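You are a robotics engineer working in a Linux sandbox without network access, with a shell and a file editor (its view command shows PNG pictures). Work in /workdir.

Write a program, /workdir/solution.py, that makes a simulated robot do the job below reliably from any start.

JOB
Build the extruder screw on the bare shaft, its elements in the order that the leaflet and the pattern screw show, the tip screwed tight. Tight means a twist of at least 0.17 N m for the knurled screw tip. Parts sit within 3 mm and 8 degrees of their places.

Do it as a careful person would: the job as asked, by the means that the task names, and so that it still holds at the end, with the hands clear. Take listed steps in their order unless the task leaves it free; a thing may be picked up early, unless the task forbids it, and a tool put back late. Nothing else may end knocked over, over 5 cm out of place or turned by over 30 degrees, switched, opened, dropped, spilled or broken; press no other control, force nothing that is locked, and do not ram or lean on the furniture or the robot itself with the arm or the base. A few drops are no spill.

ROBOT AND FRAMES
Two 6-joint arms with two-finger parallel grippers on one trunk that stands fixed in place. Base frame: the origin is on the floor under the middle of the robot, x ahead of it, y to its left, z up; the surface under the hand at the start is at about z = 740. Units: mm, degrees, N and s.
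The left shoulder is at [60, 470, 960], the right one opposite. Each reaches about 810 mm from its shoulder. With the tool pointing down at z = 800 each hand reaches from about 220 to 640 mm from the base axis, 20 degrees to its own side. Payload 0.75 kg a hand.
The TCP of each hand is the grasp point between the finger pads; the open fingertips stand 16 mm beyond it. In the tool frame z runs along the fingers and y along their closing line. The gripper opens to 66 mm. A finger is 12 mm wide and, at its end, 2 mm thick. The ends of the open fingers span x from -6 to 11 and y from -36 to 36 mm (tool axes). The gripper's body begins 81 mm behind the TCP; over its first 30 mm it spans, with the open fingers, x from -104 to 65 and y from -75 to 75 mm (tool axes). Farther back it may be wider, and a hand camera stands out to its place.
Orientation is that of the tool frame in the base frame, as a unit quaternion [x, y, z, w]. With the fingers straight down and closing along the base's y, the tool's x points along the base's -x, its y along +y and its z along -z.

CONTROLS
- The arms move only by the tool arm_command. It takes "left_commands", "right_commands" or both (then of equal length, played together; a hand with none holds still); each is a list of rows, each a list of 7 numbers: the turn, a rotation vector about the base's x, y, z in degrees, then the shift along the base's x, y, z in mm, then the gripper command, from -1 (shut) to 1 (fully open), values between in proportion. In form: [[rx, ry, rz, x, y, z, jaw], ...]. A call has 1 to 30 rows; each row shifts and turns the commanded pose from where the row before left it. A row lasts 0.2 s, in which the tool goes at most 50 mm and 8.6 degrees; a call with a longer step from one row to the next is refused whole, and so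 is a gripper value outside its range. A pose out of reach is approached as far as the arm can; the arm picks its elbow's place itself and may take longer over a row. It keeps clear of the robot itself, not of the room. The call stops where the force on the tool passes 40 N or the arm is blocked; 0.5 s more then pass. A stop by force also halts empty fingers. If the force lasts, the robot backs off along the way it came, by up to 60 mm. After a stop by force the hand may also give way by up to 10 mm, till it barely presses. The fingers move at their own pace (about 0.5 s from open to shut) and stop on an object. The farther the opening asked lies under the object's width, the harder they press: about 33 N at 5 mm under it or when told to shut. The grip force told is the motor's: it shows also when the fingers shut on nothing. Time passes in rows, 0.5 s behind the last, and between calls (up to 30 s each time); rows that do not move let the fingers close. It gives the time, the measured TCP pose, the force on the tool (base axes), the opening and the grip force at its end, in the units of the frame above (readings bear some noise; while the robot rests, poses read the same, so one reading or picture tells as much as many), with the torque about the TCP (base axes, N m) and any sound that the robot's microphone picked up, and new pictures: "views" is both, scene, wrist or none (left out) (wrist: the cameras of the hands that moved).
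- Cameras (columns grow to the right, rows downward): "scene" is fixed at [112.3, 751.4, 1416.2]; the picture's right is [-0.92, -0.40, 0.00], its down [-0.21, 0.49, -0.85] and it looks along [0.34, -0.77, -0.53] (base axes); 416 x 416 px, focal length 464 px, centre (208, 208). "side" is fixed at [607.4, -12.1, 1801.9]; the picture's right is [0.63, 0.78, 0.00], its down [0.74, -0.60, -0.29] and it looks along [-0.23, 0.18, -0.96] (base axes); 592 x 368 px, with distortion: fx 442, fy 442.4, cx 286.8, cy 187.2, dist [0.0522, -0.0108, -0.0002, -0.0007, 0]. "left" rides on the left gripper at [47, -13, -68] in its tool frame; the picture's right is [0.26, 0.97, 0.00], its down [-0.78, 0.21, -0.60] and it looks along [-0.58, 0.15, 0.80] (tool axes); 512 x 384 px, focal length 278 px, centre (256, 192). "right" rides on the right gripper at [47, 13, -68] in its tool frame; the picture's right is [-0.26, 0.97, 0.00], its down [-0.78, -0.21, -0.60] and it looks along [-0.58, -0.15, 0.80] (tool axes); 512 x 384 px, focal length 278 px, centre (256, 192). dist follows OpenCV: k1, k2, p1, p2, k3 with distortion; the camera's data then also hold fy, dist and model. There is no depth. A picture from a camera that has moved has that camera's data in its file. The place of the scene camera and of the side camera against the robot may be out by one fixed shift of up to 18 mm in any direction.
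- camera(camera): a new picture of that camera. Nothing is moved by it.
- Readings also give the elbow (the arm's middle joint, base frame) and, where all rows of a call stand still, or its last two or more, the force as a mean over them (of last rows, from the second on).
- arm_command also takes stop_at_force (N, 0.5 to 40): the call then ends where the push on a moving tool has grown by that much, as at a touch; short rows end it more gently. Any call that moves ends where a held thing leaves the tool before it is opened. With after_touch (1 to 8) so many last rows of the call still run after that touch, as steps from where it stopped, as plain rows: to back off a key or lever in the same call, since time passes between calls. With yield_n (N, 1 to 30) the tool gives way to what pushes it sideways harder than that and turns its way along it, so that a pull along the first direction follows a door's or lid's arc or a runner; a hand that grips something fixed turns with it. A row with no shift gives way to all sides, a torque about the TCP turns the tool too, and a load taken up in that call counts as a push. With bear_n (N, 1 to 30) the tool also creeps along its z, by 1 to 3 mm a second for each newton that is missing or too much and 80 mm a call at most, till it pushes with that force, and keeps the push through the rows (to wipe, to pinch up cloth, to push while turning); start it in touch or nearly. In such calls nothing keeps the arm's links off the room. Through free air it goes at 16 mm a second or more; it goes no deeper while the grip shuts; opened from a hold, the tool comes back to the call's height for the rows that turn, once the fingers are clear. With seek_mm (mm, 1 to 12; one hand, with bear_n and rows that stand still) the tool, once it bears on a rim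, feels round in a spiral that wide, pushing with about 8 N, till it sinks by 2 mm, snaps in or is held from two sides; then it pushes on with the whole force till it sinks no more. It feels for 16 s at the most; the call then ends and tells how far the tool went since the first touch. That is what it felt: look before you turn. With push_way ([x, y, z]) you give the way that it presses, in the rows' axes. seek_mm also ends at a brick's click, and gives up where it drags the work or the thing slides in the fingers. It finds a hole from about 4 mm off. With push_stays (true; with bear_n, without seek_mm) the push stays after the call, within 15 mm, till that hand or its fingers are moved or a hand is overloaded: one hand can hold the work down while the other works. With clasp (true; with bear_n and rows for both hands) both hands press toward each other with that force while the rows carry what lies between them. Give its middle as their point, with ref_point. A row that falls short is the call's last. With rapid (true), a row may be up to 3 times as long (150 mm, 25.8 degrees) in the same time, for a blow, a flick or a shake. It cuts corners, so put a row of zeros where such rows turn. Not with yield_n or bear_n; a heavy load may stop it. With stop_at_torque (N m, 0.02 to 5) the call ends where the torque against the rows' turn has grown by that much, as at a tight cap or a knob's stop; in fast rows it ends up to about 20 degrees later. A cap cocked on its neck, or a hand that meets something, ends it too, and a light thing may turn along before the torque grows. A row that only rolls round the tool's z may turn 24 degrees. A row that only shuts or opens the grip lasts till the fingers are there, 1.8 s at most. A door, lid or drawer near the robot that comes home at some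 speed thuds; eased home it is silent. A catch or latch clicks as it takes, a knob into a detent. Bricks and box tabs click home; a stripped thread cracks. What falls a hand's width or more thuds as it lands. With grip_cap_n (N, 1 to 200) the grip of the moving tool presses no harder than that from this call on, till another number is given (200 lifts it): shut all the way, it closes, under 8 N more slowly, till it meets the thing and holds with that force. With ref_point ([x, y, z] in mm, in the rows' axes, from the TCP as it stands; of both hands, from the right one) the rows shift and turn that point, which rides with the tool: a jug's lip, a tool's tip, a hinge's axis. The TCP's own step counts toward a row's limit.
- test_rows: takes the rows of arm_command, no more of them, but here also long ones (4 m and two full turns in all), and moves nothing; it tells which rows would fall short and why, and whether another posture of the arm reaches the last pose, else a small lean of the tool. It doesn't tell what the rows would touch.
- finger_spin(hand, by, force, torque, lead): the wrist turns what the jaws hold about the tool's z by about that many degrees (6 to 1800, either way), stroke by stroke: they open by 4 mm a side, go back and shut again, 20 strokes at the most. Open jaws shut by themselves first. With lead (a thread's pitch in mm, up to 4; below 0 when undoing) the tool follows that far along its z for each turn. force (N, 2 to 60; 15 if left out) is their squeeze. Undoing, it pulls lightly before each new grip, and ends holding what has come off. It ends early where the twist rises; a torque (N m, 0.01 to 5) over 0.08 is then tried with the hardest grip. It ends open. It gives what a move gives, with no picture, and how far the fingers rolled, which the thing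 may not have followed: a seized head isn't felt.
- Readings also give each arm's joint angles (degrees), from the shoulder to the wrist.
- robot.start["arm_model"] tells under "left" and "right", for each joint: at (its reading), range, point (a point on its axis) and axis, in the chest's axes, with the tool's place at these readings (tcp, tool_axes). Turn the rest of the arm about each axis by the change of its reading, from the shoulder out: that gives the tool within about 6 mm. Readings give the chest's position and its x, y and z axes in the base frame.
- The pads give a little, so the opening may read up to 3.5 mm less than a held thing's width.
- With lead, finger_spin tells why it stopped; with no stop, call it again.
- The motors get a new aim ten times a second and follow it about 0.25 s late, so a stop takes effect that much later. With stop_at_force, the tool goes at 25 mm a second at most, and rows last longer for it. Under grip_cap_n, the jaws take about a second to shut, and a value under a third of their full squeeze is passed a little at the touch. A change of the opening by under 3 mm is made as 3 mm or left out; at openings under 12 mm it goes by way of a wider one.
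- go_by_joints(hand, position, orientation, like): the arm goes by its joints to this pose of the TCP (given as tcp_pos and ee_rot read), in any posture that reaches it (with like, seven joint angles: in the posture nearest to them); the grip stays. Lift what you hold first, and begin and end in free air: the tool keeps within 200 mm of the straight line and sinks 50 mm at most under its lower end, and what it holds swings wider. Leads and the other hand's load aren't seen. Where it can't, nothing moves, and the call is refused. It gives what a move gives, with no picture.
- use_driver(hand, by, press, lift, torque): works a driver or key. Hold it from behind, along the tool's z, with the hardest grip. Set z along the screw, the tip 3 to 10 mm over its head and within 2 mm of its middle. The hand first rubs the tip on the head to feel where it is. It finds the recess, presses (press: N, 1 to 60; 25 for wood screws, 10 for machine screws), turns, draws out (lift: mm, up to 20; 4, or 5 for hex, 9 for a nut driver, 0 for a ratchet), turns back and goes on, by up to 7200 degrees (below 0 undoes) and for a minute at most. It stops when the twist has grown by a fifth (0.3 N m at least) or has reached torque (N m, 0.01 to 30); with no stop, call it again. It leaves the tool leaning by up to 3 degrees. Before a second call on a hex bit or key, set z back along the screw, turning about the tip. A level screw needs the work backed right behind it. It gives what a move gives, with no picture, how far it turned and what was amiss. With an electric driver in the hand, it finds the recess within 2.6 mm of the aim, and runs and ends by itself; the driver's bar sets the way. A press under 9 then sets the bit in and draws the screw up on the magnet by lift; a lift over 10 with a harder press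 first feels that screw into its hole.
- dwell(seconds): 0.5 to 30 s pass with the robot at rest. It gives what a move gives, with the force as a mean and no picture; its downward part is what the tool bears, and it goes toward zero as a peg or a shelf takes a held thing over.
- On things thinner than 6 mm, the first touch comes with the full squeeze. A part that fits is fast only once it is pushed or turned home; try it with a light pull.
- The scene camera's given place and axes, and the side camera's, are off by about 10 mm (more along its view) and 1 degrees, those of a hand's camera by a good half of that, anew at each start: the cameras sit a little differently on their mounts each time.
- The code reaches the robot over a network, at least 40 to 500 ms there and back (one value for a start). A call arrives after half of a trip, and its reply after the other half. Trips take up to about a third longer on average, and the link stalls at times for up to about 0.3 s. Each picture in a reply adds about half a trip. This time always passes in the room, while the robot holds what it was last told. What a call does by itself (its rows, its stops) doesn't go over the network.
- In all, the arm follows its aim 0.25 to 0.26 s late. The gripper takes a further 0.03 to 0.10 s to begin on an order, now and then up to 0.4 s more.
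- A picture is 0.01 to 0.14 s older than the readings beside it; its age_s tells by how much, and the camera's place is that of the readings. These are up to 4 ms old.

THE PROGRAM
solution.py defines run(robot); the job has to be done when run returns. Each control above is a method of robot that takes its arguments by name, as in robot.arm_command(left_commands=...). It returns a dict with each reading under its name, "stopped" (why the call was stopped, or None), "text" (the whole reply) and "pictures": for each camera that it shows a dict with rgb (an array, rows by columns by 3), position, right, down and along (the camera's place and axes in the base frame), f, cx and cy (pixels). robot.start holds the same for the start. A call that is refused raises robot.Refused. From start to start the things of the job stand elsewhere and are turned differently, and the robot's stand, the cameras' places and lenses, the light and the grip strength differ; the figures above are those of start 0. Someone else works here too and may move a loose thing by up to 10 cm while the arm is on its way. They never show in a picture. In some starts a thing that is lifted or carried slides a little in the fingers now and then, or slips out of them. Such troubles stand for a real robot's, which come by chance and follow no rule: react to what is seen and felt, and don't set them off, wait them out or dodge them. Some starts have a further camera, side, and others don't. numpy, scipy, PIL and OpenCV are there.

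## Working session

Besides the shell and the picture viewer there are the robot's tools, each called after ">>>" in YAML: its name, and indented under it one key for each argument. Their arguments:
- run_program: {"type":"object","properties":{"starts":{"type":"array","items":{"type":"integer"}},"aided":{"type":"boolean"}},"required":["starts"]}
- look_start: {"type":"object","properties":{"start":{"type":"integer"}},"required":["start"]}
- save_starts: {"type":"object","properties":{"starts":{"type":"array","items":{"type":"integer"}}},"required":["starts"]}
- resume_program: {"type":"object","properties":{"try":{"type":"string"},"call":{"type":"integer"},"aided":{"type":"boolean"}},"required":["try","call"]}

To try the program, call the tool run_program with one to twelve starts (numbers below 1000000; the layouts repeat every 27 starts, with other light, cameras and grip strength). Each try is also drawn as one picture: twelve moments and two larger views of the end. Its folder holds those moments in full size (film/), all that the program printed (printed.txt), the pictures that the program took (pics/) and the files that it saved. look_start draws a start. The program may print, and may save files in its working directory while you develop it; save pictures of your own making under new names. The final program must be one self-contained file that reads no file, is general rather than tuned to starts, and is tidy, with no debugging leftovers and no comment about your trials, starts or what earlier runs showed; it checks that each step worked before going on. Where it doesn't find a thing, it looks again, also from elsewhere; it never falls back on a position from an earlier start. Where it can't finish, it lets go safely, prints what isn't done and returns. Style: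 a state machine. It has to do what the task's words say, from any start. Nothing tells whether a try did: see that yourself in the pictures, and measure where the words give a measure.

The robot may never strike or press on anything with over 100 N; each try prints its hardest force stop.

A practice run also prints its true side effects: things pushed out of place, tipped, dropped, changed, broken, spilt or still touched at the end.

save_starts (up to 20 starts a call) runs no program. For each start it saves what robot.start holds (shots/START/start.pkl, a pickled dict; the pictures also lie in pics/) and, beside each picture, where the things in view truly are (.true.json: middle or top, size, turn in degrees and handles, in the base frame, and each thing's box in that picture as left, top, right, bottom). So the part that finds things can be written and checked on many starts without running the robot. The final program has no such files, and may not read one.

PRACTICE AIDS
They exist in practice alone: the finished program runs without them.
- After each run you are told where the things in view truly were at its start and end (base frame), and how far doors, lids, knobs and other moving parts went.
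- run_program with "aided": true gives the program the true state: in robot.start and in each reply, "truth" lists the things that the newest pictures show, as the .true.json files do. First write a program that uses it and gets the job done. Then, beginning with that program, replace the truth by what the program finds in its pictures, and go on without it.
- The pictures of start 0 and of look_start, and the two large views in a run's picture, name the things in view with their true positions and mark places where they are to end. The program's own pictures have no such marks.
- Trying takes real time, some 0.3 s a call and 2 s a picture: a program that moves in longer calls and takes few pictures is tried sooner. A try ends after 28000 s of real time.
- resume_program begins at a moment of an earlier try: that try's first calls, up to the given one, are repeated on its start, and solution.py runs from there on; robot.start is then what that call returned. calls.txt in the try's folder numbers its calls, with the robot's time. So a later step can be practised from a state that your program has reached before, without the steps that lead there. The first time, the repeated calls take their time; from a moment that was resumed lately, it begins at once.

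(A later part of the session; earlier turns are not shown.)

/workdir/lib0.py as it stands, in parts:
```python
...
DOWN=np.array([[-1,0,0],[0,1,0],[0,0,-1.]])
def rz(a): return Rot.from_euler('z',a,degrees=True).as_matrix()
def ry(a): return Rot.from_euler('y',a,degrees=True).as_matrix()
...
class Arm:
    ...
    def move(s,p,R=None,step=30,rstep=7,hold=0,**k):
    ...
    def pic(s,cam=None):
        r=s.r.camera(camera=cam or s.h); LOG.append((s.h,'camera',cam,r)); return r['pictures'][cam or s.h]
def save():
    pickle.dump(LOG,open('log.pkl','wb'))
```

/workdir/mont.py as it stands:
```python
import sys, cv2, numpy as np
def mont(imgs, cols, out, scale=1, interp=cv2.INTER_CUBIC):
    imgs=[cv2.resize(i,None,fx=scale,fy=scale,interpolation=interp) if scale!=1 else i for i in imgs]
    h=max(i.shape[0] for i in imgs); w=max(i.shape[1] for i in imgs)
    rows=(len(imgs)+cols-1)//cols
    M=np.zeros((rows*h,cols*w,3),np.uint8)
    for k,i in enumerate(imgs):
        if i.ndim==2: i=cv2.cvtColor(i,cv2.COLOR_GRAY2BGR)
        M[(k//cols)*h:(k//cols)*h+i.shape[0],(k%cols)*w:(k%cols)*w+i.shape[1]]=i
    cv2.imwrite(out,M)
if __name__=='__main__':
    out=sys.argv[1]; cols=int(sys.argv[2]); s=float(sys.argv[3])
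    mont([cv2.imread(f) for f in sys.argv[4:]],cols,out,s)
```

```bash
cd /workdir; ls -R runs/003_start0 | head -80; cat runs/003_start0/printed.txt | head -40; cat runs/003_start0/calls.txt
```

```text
runs/003_start0:
calls.txt
film
film.png
log.pkl
pics
printed.txt
solution.py

runs/003_start0/film:
00_0s.png
01_5s.png
02_5s.png
03_11s.png
04_18s.png
05_25s.png
06_25s.png
07_30s.png
08_36s.png
09_42s.png
10_42s.png
11_42s.png

runs/003_start0/pics:
000_left.json
000_left.png
000_right.json
000_right.png
000_scene.json
000_scene.png
000_side.json
000_side.png
007_left.json
007_left.png
009_left.json
009_left.png
011_left.json
011_left.png
014_left.json
014_left.png
016_left.json
016_left.png
018_left.json
018_left.png
020_left.json
020_left.png
023_left.json
023_left.png
025_left.json
025_left.png
027_left.json
027_left.png
029_left.json
029_left.png
032_left.json
032_left.png
034_left.json
034_left.png
037_right.json
037_right.png
039_right.json
039_right.png
041_right.json
041_right.png
043_right.json
043_right.png
046_right.json
046_right.png
048_right.json
048_right.png
050_right.json
050_right.png
053_right.json
053_right.png
[{'name': 'feed element', 'centre': [485.0, 143.0, 752.0], 'size': [25.0, 25.0, 24.0], 'yaw': -129.0, 'tilt': 0, 'foot_top_z': [740.0, 764.0]}, {'name': 'feed element', 'centre': [300.0, 29.0, 752.0], 'size': [25.0, 25.0, 24.0], 'yaw': 28.0, 'tilt': 0, 'foot_top_z': [740.0, 764.0]}, {'name': 'metering element', 'centre': [443.0, 315.0, 748.0], 'size': [25.0, 25.0, 16.0], 'yaw': -72.0, 'tilt': 0, 'foot_top_z': [740.0, 756.0]}, {'name': 'kneading block', 'centre': [337.0, 249.0, 750.0], 'size': [25.0, 25.0, 20.0], 'yaw': 27.0, 'tilt': 0, 'foot_top_z': [740.0, 760.0]}, {'name': 'kneading block', 'centre': [227.0, 26.0, 750.0], 'size': [25.0,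 25.0, 20.0], 'yaw': 66.0, 'tilt': 0, 'foot_top_z': [740.0, 760.0]}, {'name': 'reverse element', 'centre': [366.0, -90.0, 746.0], 'size': [25.0, 25.0, 12.0], 'yaw': 53.0, 'tilt': 0, 'foot_top_z': [740.0, 752.0]}, {'name': 'feed element', 'centre': [403.0, -23.0, 752.0], 'size': [25.0, 25.0, 24.0], 'yaw': -144.0, 'tilt': 0, 'foot_top_z': [740.0, 764.0]}, {'name': 'metering element', 'centre': [404.0, 208.0, 748.0], 'size': [25.0, 25.0, 16.0], 'yaw': -106.0, 'tilt': 0, 'foot_top_z': [740.0, 756.0]}, {'name': 'toothed mixer', 'centre': [258.0, 171.0, 747.0], 'size': [25.0, 25.0, 14.0], 'yaw': 8.0, 'tilt': 0, 'foot_top_z': [740.0, 754.0]}, {'name': 'metering element', 'centre': [476.0, 37.0, 748.0], 'size': [25.0, 25.0, 16.0], 'yaw': 91.0, 'tilt': 0, 'foot_top_z': [740.0, 756.0]}, {'name': 'metering element', 'centre': [533.0, 159.0, 748.0], 'size': [25.0, 25.0, 16.0], 'yaw': -173.0, 'tilt': 0, 'foot_top_z': [740.0, 756.0]}, {'name': 'knurled screw tip', 'centre': [474.0, -197.0, 752.0], 'size': [24.0, 24.0, 29.0], 'yaw': -162.0, 'tilt': 90, 'foot_top_z': [740.0, 764.0]}]
left cmd [ 302.9  182.9 1117.4] err [0.1 0.  0. ] rot [ 0.1 -0.  -0. ] F [1.9, -2.6, 3.2] None j [49.8, 5.1, 0.0, 72.6, 0.0, 103.1, 49.6]
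left cmd [ 302.9  182.9 1117.4] err [ 0.1  0.  -0.1] rot [ 0.1 -0.  -0. ] F [1.7, -3.3, 2.7] None j [49.8, 5.1, 0.0, 72.7, 0.0, 103.1, 49.6]
left cmd [ 302.9  182.9 1117.4] err [ 0.   0.1 -0.1] rot [ 0.1 -0.  -0. ] F [2.9, -3.4, 3.7] None j [49.8, 5.1, 0.0, 72.7, 0.0, 103.1, 49.6]
clock: 3.0
left_tcp_pos: [302.9, 183.0, 1117.3]
left_ee_rot: [0.002, 1.0, 0.006, -0.004]
left_wrist_force: [2.9, -3.4, 3.7]
left_mean force: [2.15, -2.75, 2.82]
left_torque: [0.08, 0.14, 0.0]
left_finger_gap: 66.0
left_grip_force: 0.2
left_joint angles: [49.8, 5.1, 0.0, 72.7, 0.0, 103.1, 49.6]
left_elbow: [116.0, 404.2, 1253.9]
right_tcp_pos: [284.1, -52.7, 1117.9]
right_ee_rot: [-0.002, 1.0, -0.007, -0.004]
right_wrist_force: [-5.9, -11.1, -8.1]
right_mean force: [-6.11, -12.24, -8.4]
right_torque: [0.23, -0.04, 0.04]
right_finger_gap: 66.0
right_grip_force: 0.1
right_joint angles: [61.8, 31.6, 0.0, 32.0, 0.0, 117.3, 61.5]
right_elbow: [158.0, -287.2, 1184.1]
left joints allow a turn about the tool's z of: [220.0, -120.0]
chest position: [-0.0, 0.0, 959.9]
chest axes: [[1.0, 0.0, 0.0], [0.0, 1.0, 0.0], [0.0, 0.0, 1.0]]
right cmd [ 300. -300. 1100.] err [0.9 0.1 3.6] rot [ 0.   0.3 -0.2] F [7.5, 4.0, 6.1] None j [35.0, -11.5, 0.0, 94.3, 0.3, 97.5, 35.2]
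left cmd [ 420.  300. 1080.] err [-2.6  2.   0.6] rot [0.  0.3 0.2] F [-7.8, 3.8, -2.9] None j [25.1, 7.5, 0.0, 76.7, 0.2, 96.3, 25.2]
left cmd [ 480.  300. 1040.] err [ 0.9  1.9 -6.3] rot [ 0.   1.4 -0.2] F [10.8, -4.5, 1.3] None j [25.2, 7.1, 0.0, 88.2, -8.3, 68.0, 26.9]
left cmd [ 540.  330. 1000.] err [-4.8  1.6 -1.4] rot [-0.2  0.7 -0.3] F [-8.9, 2.0, -0.7] None j [18.5, 15.0, 0.0, 84.0, -6.5, 62.7, 20.3]
left cmd [ 540.  220. 1000.] err [-3.1  2.3 -2.2] rot [-0.3  0.5 -0.5] F [-9.7, 5.9, -4.0] None j [31.0, 24.7, 0.0, 69.4, -10.1, 69.1, 32.7]
left cmd [540. 330. 920.] err [-2.2  2.7 -9.2] rot [ 0.   1.4 -0.1] F [11.3, -3.8, -2.1] None j [18.3, 20.6, 0.0, 93.0, -7.6, 49.0, 22.3]
left cmd [520. 220. 900.] err [-5.   2.3 -1.5] rot [-0.3  0.4 -0.4] F [-7.7, 4.9, 0.0] None j [32.4, 25.7, 0.0, 87.4, -12.9, 50.7, 38.7]
left cmd [500. 150. 860.] err [-4.8  4.5 -0.7] rot [ 0.1  0.  -0.2] F [-9.4, 6.9, 0.0] None j [38.2, 37.3, 0.0, 73.4, -7.0, 61.6, 41.0]
left cmd [443. 315. 860.] err [-1.6  1.  -5.6] rot [0.1 0.8 0. ] F [8.5, -3.1, -3.7] None j [21.9, 21.0, 0.0, 102.2, 0.3, 57.6, 21.7]
left cmd [443. 315. 790.] err [-1.3  0.6  5.6] rot [-0.5 -0.1 -0.1] F [0.7, 0.0, 3.1] None j [21.9, 27.4, 0.0, 105.4, 0.4, 47.1, 21.5]
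left cmd [443. 315. 810.] err [-4.8  2.1  0.7] rot [-0.   0.   0.4] F [-8.9, 3.4, 1.6] None j [17.6, 42.4, 0.0, 79.2, 9.0, 87.2, 15.2]
left cmd [337. 249. 810.] err [-4.   3.6 -3.4] rot [0.5 0.9 0.4] F [8.9, -4.4, -3.9] None j [30.2, 32.7, 0.0, 99.6, 15.2, 75.6, 23.1]
left cmd [337. 249. 790.] err [-4.7  3.5 -2.3] rot [0.3 0.8 0.1] F [6.2, -5.5, -4.1] None j [38.4, 20.7, 0.0, 120.0, 0.5, 40.2, 38.1]
left cmd [ 337.  349. 1100.] err [-0.7 -0.5 -4.2] rot [-0.2  1.   0. ] F [1.4, -0.1, -3.9] None j [23.3, -10.0, 0.0, 94.3, 0.6, 96.6, 23.3]
1 1.0 s arm_command
2 2.0 s arm_command
3 3.0 s arm_command
4 5.4 s arm_command
5 7.2 s arm_command
6 7.3 s camera
7 8.6 s arm_command
8 8.7 s camera
9 9.9 s arm_command
10 10.0 s camera
11 11.5 s arm_command
12 11.6 s camera
13 13.2 s arm_command
14 13.3 s camera
15 14.8 s arm_command
16 14.9 s camera
17 16.2 s arm_command
18 16.4 s camera
19 18.2 s arm_command
20 18.3 s camera
21 19.6 s arm_command
22 19.7 s camera
23 21.3 s arm_command
24 21.4 s camera
25 23.1 s arm_command
26 23.2 s camera
27 24.9 s arm_command
28 25.0 s camera
29 27.9 s arm_command
30 28.0 s camera
31 30.4 s arm_command
32 30.6 s camera
33 32.0 s arm_command
34 32.1 s camera
35 33.4 s arm_command
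36 33.5 s camera
37 34.5 s arm_command
38 34.5 s camera
39 35.6 s arm_command
40 35.7 s camera
41 37.7 s arm_command
42 37.8 s camera
43 39.1 s arm_command
44 39.2 s camera
45 41.6 s arm_command
46 41.7 s camera
```

View /workdir/runs/003_start0/film.png

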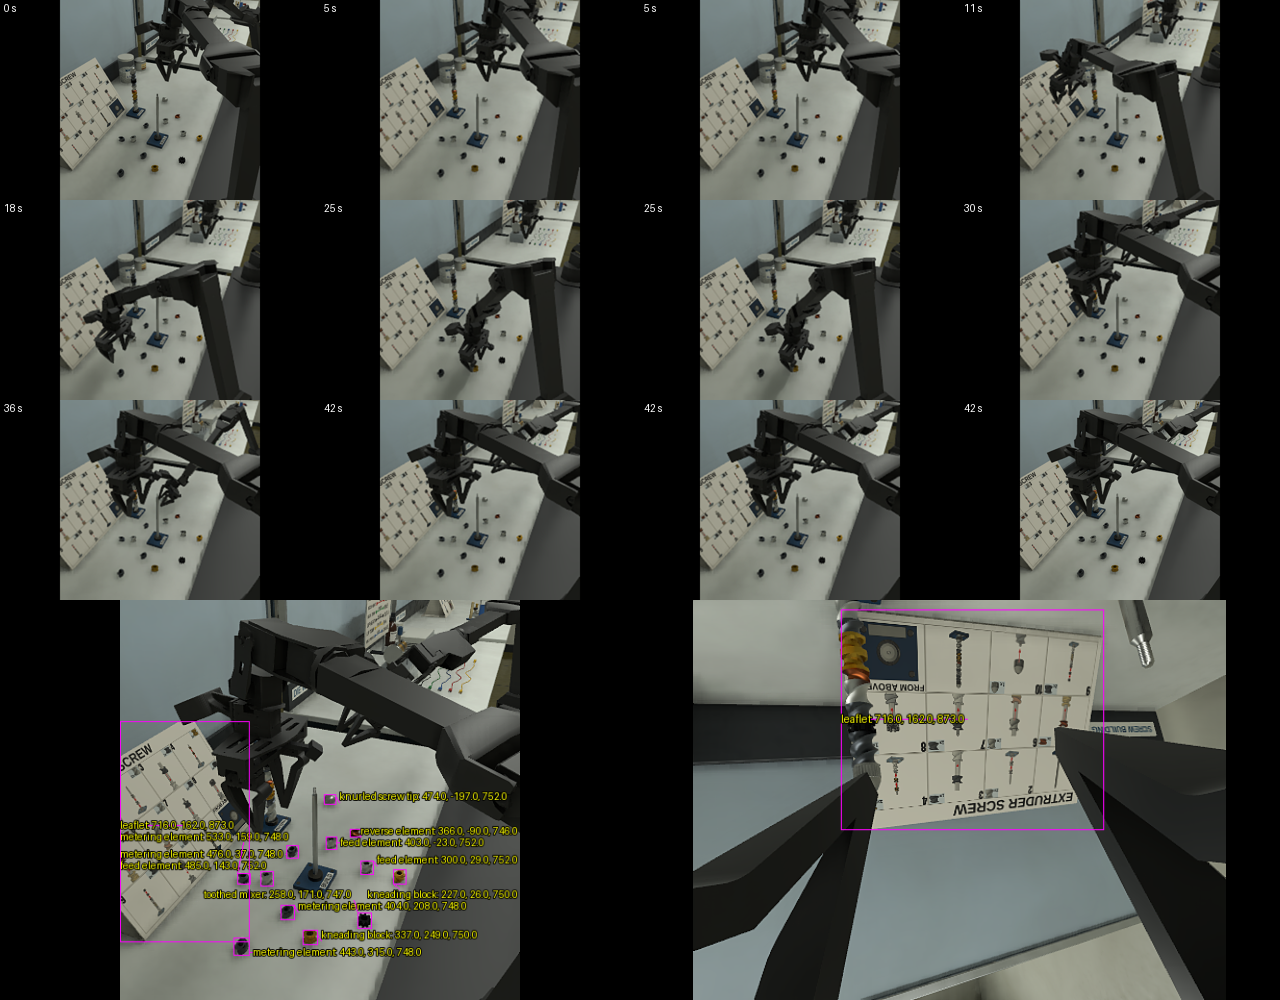

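```bash
cd /workdir; cat > mr.py <<'E'
import sys,cv2
from mont import mont
out=sys.argv[1]; cols=int(sys.argv[2]); s=float(sys.argv[3])
mont([cv2.imread(f)[::-1,::-1].copy() for f in sys.argv[4:]],cols,out,s)
E
P=runs/003_start0/pics; python3 mr.py tmp/a.png 2 1.8 $P/{011,014,016,018}_left.png;  python3 mr.py tmp/b.png 2 1.8 $P/{025,027,029,032}_left.png; python3 mr.py tmp/c.png 2 1.8 $P/{037,039,041,043}_right.png
```

```text
(no output)
```

View /workdir/tmp/a.png

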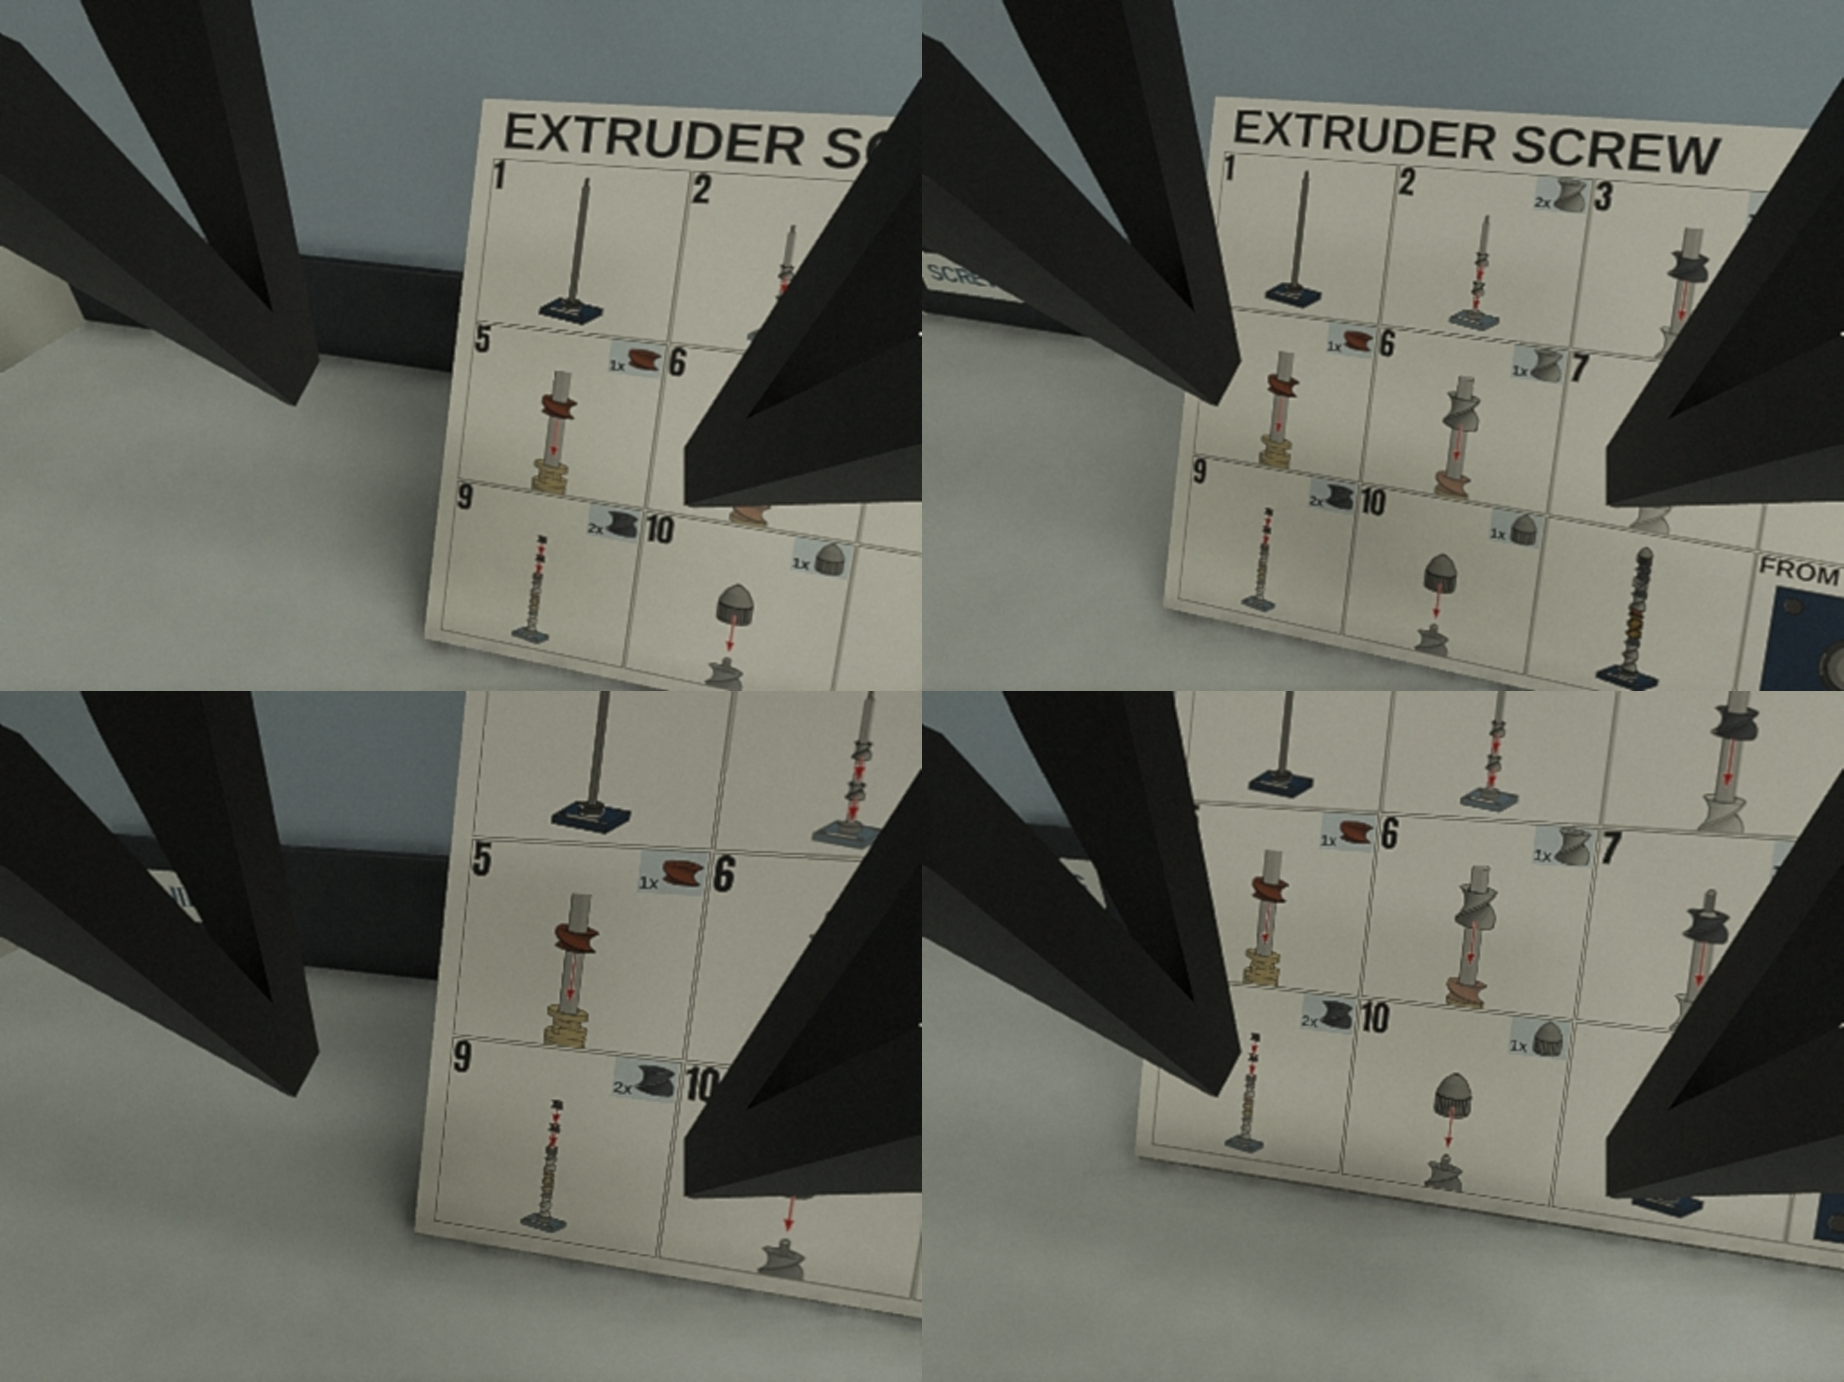

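View /workdir/tmp/b.png

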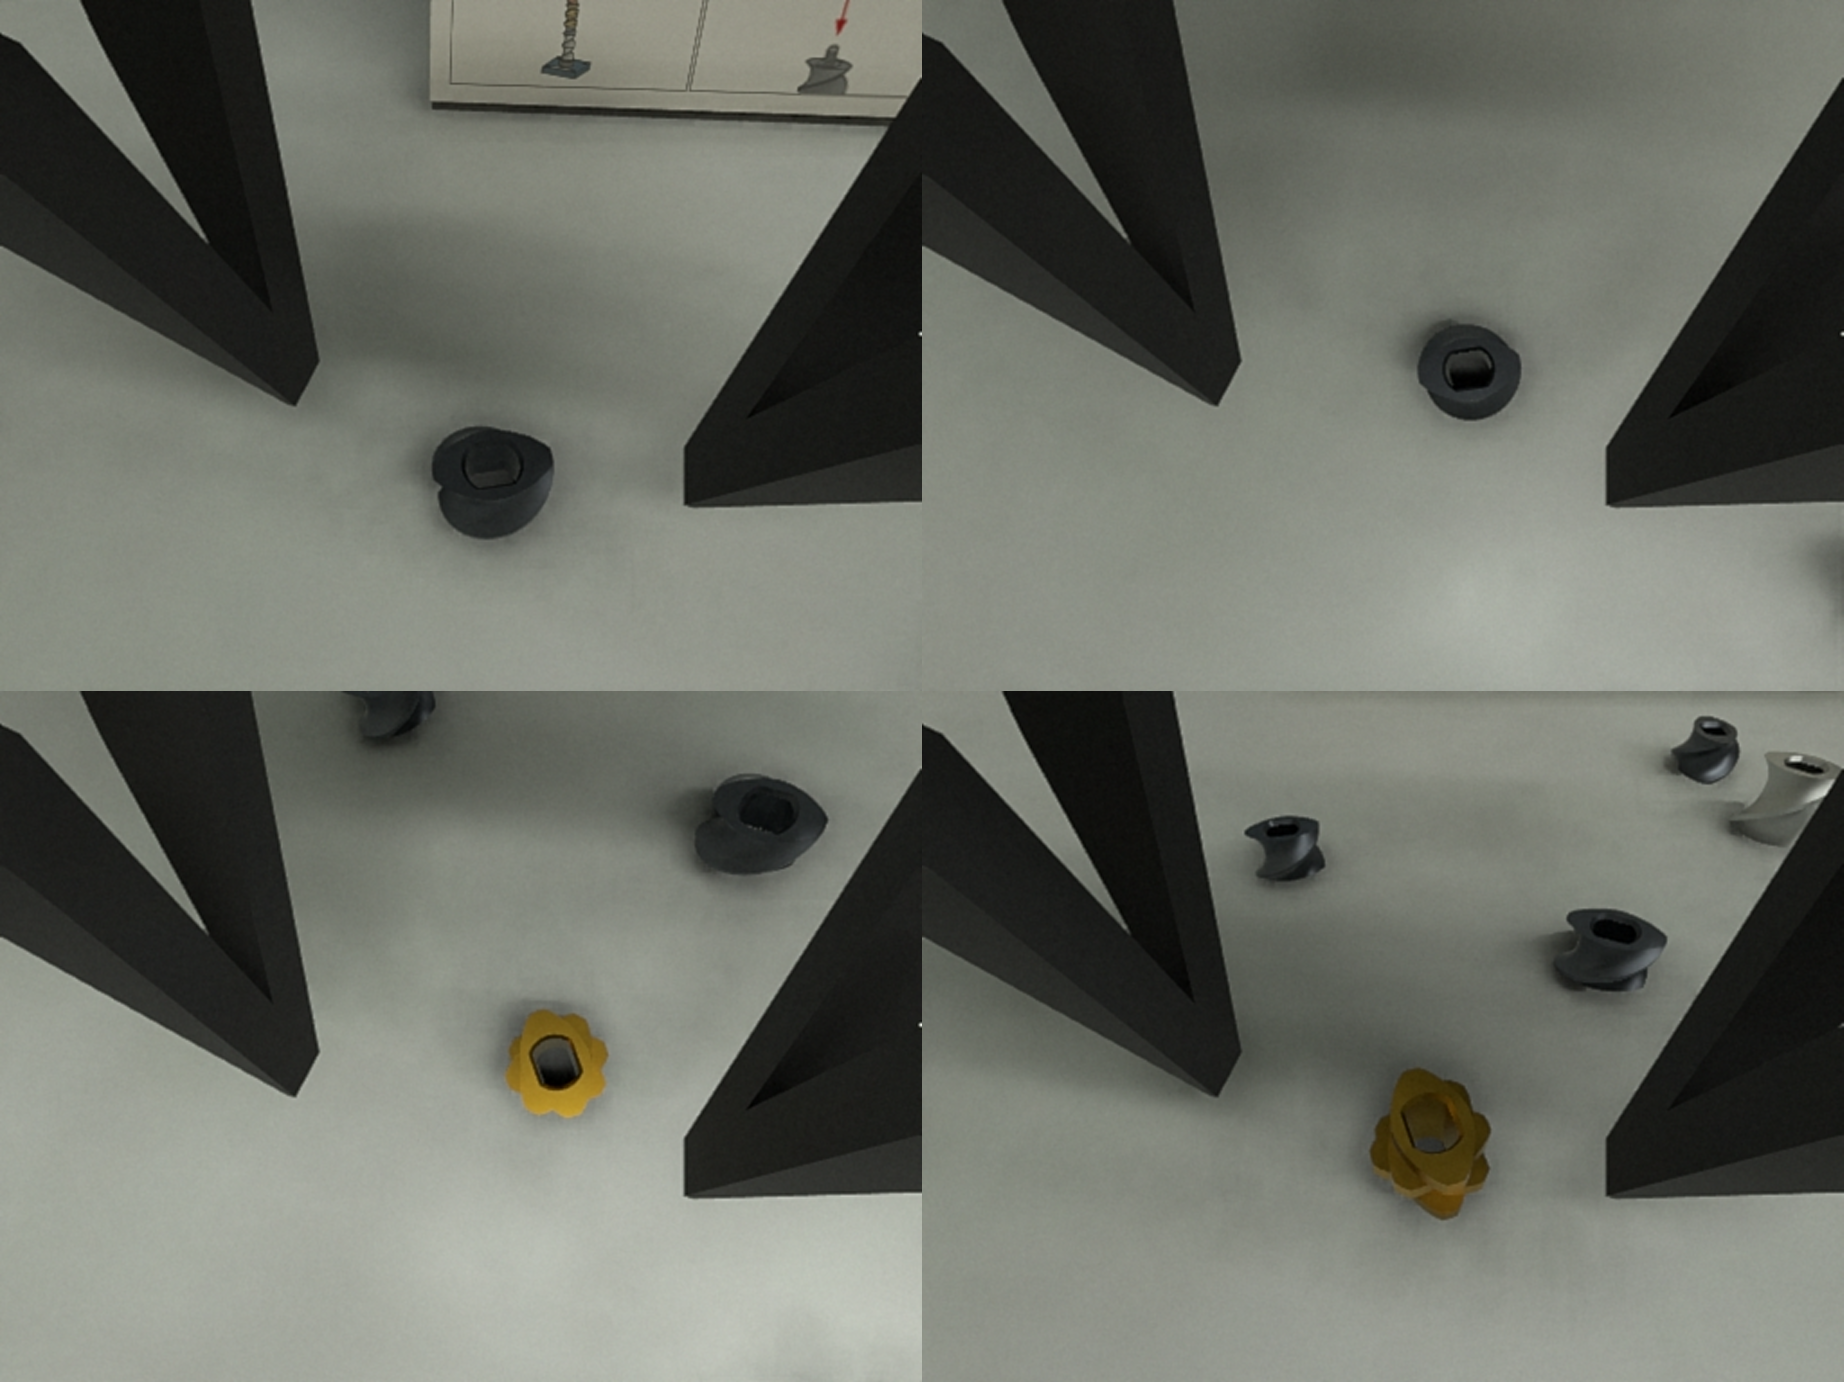

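View /workdir/tmp/c.png

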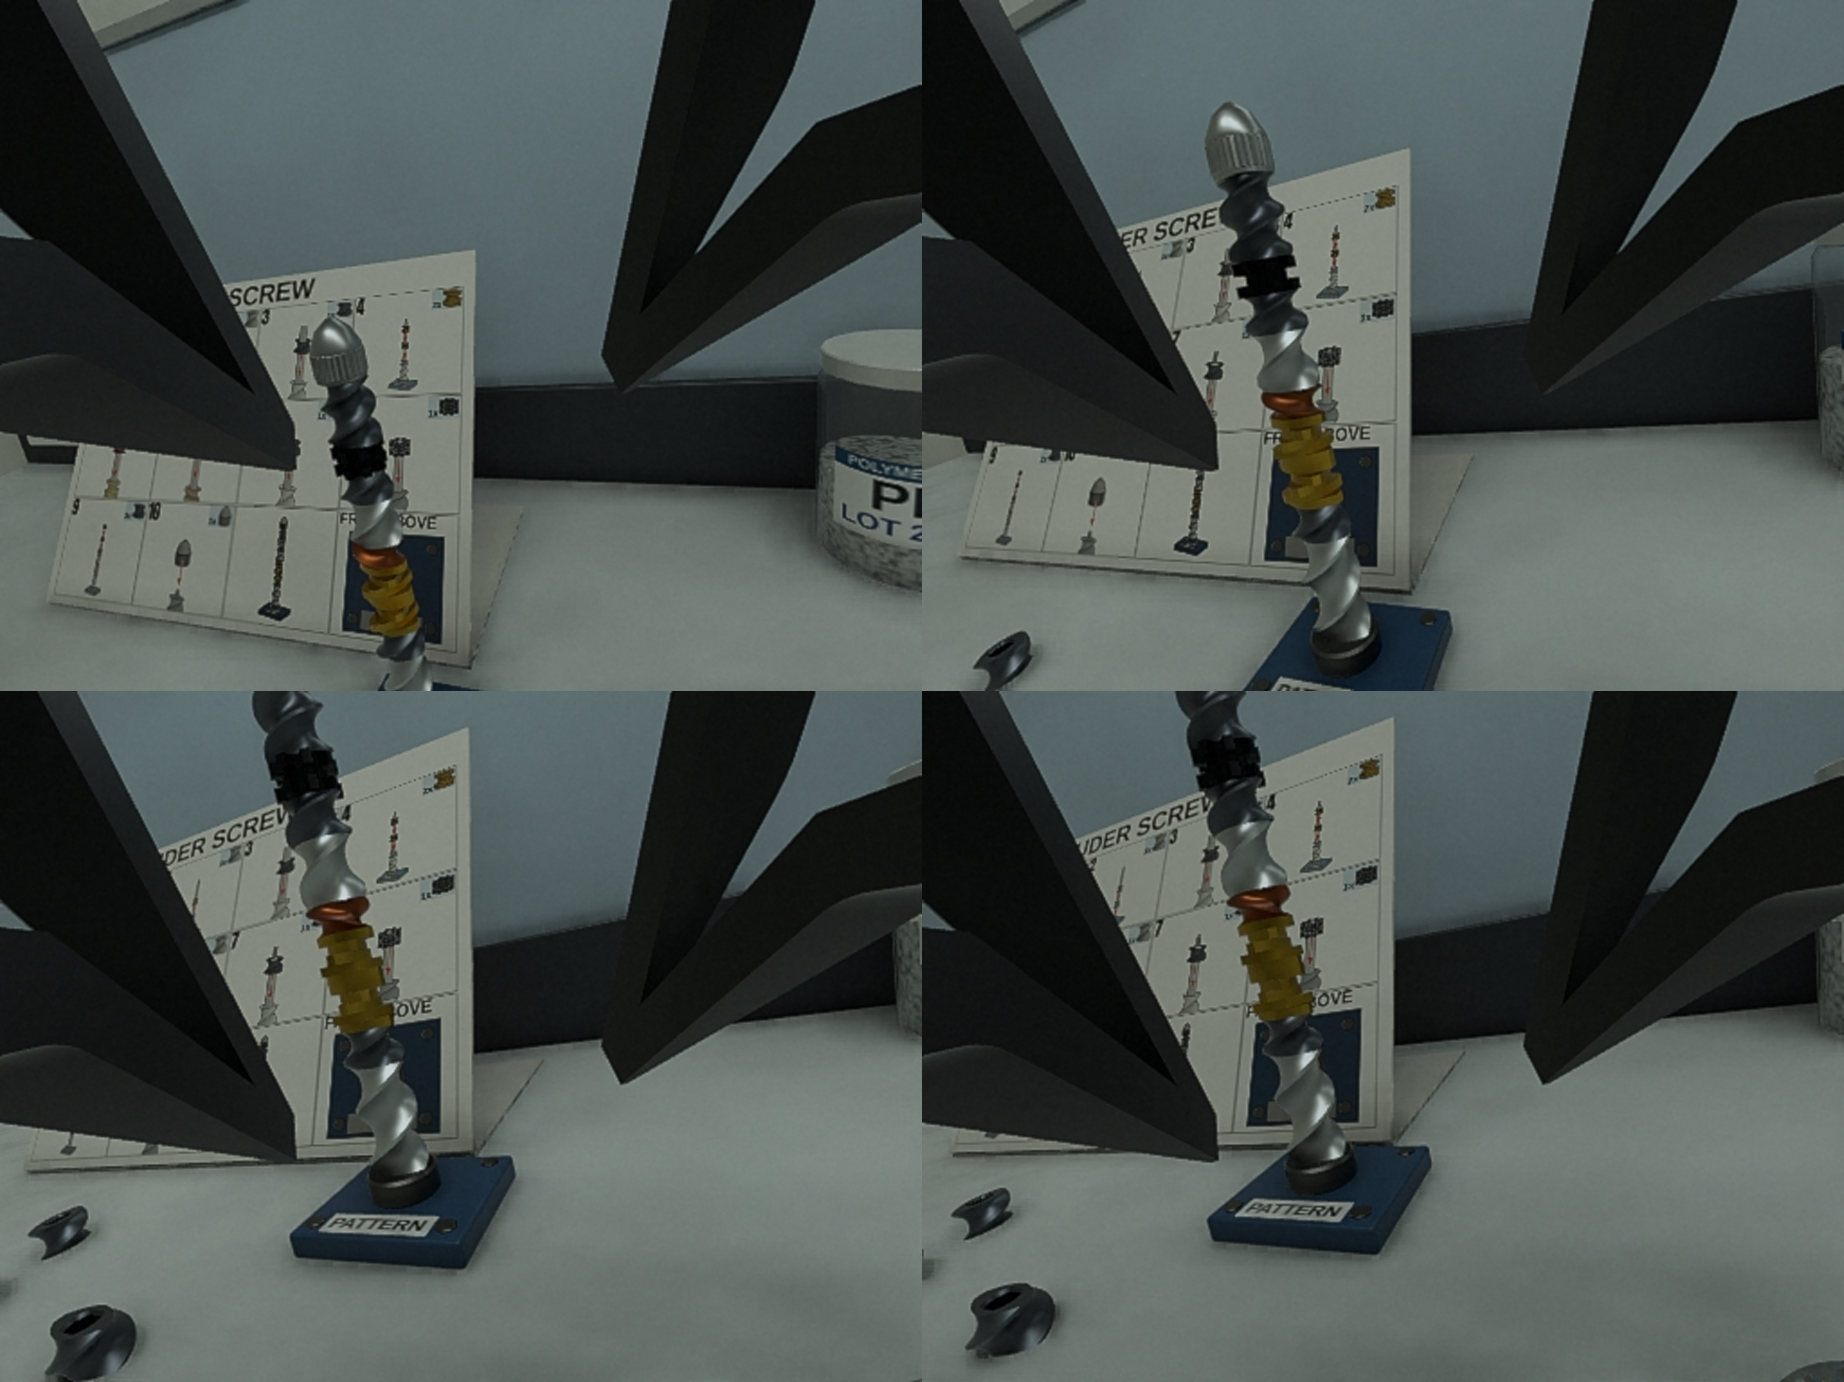

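```bash
cd /workdir; python3 - <<'E'
import pickle
L=pickle.load(open('runs/003_start0/log.pkl','rb'))
for h,rows,k,r in L:
    if rows=='camera':
        print(k,[(t['name'][:4],t.get('box')) for t in r['truth']][:4]); 
    else:
        if 'fell' in r['text'] or 'short' in r['text']: print(r['text'])
print(L[4][3].keys()); print(L[4][3]['truth'][:2])
print(L[-8][3]['text'])
E
cat runs/003_start0/pics/025_left.json
python3 - <<'E'
import cv2,numpy as np,pickle
from mont import mont
ims=[]
for s in range(27):
    d=pickle.load(open(f'shots/{s}/start.pkl','rb'))
    best=None
    for c in ['scene']:
        im=d['pictures'][c]['rgb']
        hsv=cv2.cvtColor(im,cv2.COLOR_RGB2HSV)
        m=((hsv[...,0]>8)&(hsv[...,0]<28)&(hsv[...,1]>150)&(hsv[...,2]>70)).astype(np.uint8)
        m=cv2.dilate(m,np.ones((3,3)))
        n,l,st,ce=cv2.connectedComponentsWithStats(m)
        ok=[i for i in range(1,n) if st[i,4]<700 and st[i,3]>1.2*st[i,2]] or [0]
        i=max(ok,key=lambda i:st[i,4]); x,y=ce[i].astype(int)
        pad=cv2.copyMakeBorder(im,80,80,80,80,0)
        ims.append(pad[y+10:y+140,x+55:x+105,::-1].copy())
mont(ims,14,'tmp/a.png',2.6)
E
```

```text
None [('feed', None), ('feed', None), ('mete', None), ('knea', None)]
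None [('feed', None), ('feed', None), ('mete', None), ('knea', None)]
None [('feed', None), ('feed', None), ('mete', None), ('knea', None)]
None [('feed', None), ('feed', None), ('mete', None), ('knea', None)]
None [('feed', None), ('feed', None), ('mete', None), ('knea', None)]
None [('feed', None), ('feed', None), ('mete', None), ('knea', None)]
None [('feed', None), ('feed', None), ('mete', None), ('knea', None)]
None [('feed', None), ('feed', None), ('mete', None), ('knea', None)]
None [('feed', None), ('feed', None), ('mete', None), ('knea', None)]
None [('feed', None), ('feed', None), ('mete', None), ('knea', None)]
None [('feed', None), ('feed', None), ('mete', None), ('knea', None)]
None [('feed', None), ('feed', None), ('mete', None), ('knea', None)]
None [('feed', None), ('feed', None), ('mete', None), ('knea', None)]
None [('feed', None), ('feed', None), ('mete', None), ('knea', None)]
None [('feed', None), ('feed', None), ('mete', None), ('knea', None)]
clock: 34.5
left_tcp_pos: [336.7, 348.4, 1097.9]
left_ee_rot: [0.0, 1.0, -0.003, -0.007]
left_wrist_force: [0.9, -0.7, -2.8]
left_torque: [-0.06, -0.16, 0.01]
left_finger_gap: 66.0
left_grip_force: 0.0
left_joint angles: [23.3, -10.1, 0.0, 94.0, 0.6, 96.8, 23.3]
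left_elbow: [65.0, 468.3, 1265.9]
right_tcp_pos: [487.5, -143.9, 835.2]
right_ee_rot: [-0.241, 0.895, 0.105, 0.36]
right_wrist_force: [-2.2, -1.3, 2.3]
right_torque: [0.05, 0.03, 0.13]
right_finger_gap: 66.0
right_grip_force: 0.0
right_joint angles: [39.4, 28.0, 0.0, 108.6, -95.0, 5.6, 102.0]
right_elbow: [210.0, -347.0, 1196.8]
right hand out of reach, approached as far as the arm can: row 1 (row 1: the arm can't take that pose from this posture; short by 6.0 mm and 5.0 degrees)
right joints allow a turn about the tool's z of: [80.0, -280.0]
chest position: [-0.0, 0.0, 959.9]
chest axes: [[1.0, 0.0, 0.0], [0.0, 1.0, 0.0], [0.0, 0.0, 1.0]]
None [('feed', None), ('feed', None), ('mete', None), ('knea', None)]
None [('feed', None), ('feed', None), ('mete', None), ('knea', None)]
None [('feed', None), ('feed', None), ('mete', None), ('knea', None)]
None [('feed', None), ('feed', None), ('mete', None), ('knea', None)]
None [('feed', None), ('feed', None), ('mete', None), ('knea', None)]
dict_keys(['stopped', 'text', 'clock', 'left_tcp_pos', 'left_ee_rot', 'left_wrist_force', 'left_torque', 'left_finger_gap', 'left_grip_force', 'left_joint angles', 'left_elbow', 'right_tcp_pos', 'right_ee_rot', 'right_wrist_force', 'right_torque', 'right_finger_gap', 'right_grip_force', 'right_joint angles', 'right_elbow', "left joints allow a turn about the tool's z of", 'chest position', 'chest axes', 'truth', 'pictures'])
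[{'name': 'feed element', 'centre': [485.0, 143.0, 752.0], 'size': [25.0, 25.0, 24.0], 'yaw': -129.0, 'tilt': 0, 'foot_top_z': [740.0, 764.0]}, {'name': 'feed element', 'centre': [300.0, 29.0, 752.0], 'size': [25.0, 25.0, 24.0], 'yaw': 28.0, 'tilt': 0, 'foot_top_z': [740.0, 764.0]}]
clock: 35.6
left_tcp_pos: [336.7, 348.4, 1098.1]
left_ee_rot: [0.0, 1.0, -0.003, -0.007]
left_wrist_force: [1.1, -0.7, -2.0]
left_torque: [-0.06, -0.12, 0.01]
left_finger_gap: 66.0
left_grip_force: 0.1
left_joint angles: [23.3, -10.2, 0.0, 94.0, 0.6, 96.8, 23.3]
left_elbow: [65.0, 468.3, 1265.9]
right_tcp_pos: [485.8, -145.4, 793.5]
right_ee_rot: [-0.236, 0.899, 0.105, 0.355]
right_wrist_force: [-2.6, -2.1, 3.8]
right_torque: [0.03, 0.25, 0.12]
right_finger_gap: 66.0
right_grip_force: 0.1
right_joint angles: [39.5, 33.8, 0.0, 108.6, -133.3, 7.9, 141.4]
right_elbow: [226.9, -332.9, 1175.9]
right joints allow a turn about the tool's z of: [30.0, -320.0]
chest position: [-0.0, 0.0, 959.9]
chest axes: [[1.0, 0.0, 0.0], [0.0, 1.0, 0.0], [0.0, 0.0, 1.0]]
{"position": [394.1, 302.5, 862.7], "right": [-0.253, 0.9675, -0.0067], "down": [0.776, 0.2071, 0.5958], "along": [0.5778, 0.1456, -0.8031], "f": 278.1, "cx": 256.0, "cy": 192.0, "age_s": 0.092}
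```

View /workdir/tmp/a.png

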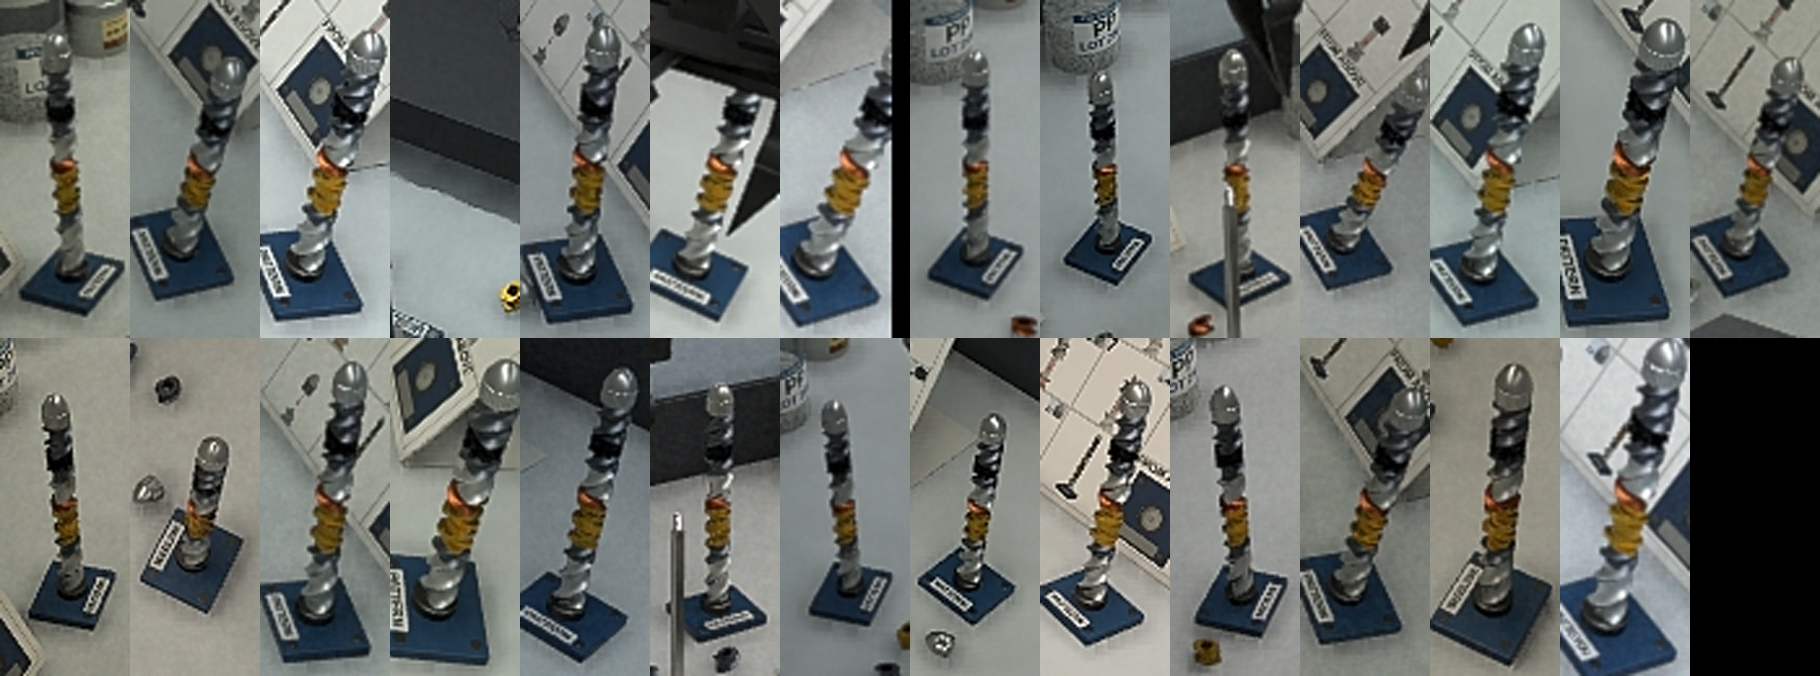

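```bash
cd /workdir
python3 - <<'E'
import pickle,numpy as np
d=pickle.load(open('shots/0/start.pkl','rb'))
def ray(p,u,v): 
    r=p['right']*(u-p['cx'])/p['f']+p['down']*(v-p['cy'])/p['f']+p['along']; return r
def hit(p,u,v,z):
    r=ray(p,u,v); return p['position']+r*(z-p['position'][2])/r[2]
p=d['pictures']['scene']
print(hit(p,203,285,755), hit(p,173,324,748),hit(p,256,277,752), hit(p,157,231,755))
E
```

```text
[417.93961313  76.11387798 755.        ] [428.79514947 194.05810453 748.        ] [324.39815625   3.65374816 752.        ] [602.96039559 -59.21304644 755.        ]
```

```bash
cd /workdir; cat > ex2.py <<'E'
def run(robot):
    L=Arm(robot,'left'); Rr=Arm(robot,'right')
    Rr.move([300,-300,1100],DOWN)
    S=np.array([393,96,0])
    L.move(S+[0,0,1060],DOWN); L.pic()
    L.move(S+[0,0,1020],DOWN); L.pic()
    L.move(S+[0,0,1020],rz(-45)@DOWN); L.pic()
    L.move(S+[0,0,1020],rz(-90)@DOWN); L.pic()
    L.move(S+[0,0,1020],rz(-135)@DOWN); L.pic()
    L.move(S+[0,0,1020],rz(45)@DOWN); L.pic()
    L.move(S+[0,0,1020],rz(90)@DOWN); L.pic()
    L.move(S+[0,0,1020],rz(0)@DOWN); 
    L.move(S+[0,0,1020],ry(20)@DOWN); L.pic()
    L.move(S+[0,0,1020],DOWN); 
    L.move(S+[-60,0,1020],ry(-30)@DOWN); L.pic()
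    L.move(S+[-40,0,970],ry(-30)@DOWN); L.pic()
    L.move(S+[-40,40,970],rz(-45)@ry(-30)@DOWN); L.pic()
    L.move(S+[-60,80,970],rz(-45)@ry(-30)@DOWN); 
    L.move(S+[-60,80,830],rz(-45)@DOWN); L.pic()
    L.move(S+[-60,200,830],rz(-45)@DOWN); 
    L.move([300,400,900],DOWN); L.pic()
    for j in [0.5,0.2,-0.2,-0.6,-1]:
        L.jaw=j; L.move(L.cp,hold=4); L.pic(); print(j,L.last['left_finger_gap'])
    L.jaw=1
    L.move([300,400,1100],DOWN)
    Rr.move([474,-197,1000],DOWN); Rr.pic()
    Rr.move([474,-197,830],DOWN); Rr.pic()
    Rr.move([474,-197,790],DOWN); Rr.pic()
    Rr.move([474,-197,790],rz(45)@DOWN); Rr.pic()
    Rr.move([474,-197,790],rz(90)@DOWN); Rr.pic()
    Rr.move([474,-197,790],rz(135)@DOWN); Rr.pic()
    Rr.move([474,-197,790],rz(45)@DOWN); 
    Rr.move([474,-197,790],rz(-45)@DOWN); Rr.pic()
    Rr.move([474,-197,800],ry(36)@DOWN); Rr.pic()
    Rr.move([366,-90,800],ry(36)@DOWN); Rr.pic()
    Rr.move([366,-90,790],DOWN); Rr.pic()
    Rr.move([403,-23,800],DOWN); Rr.pic()
    Rr.move([300,-100,820],DOWN); 
    Rr.move([300,-300,1100],DOWN); 
    L.move([258,171,1100],DOWN)
    L.move([258,171,790],DOWN); L.pic()
    L.move([258,171,790],rz(-45)@ry(25)@DOWN); L.pic()
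    L.move([258,171,1100],DOWN)
    save()
E
cat lib0.py ex2.py > solution.py
```

```text
(no output)
```

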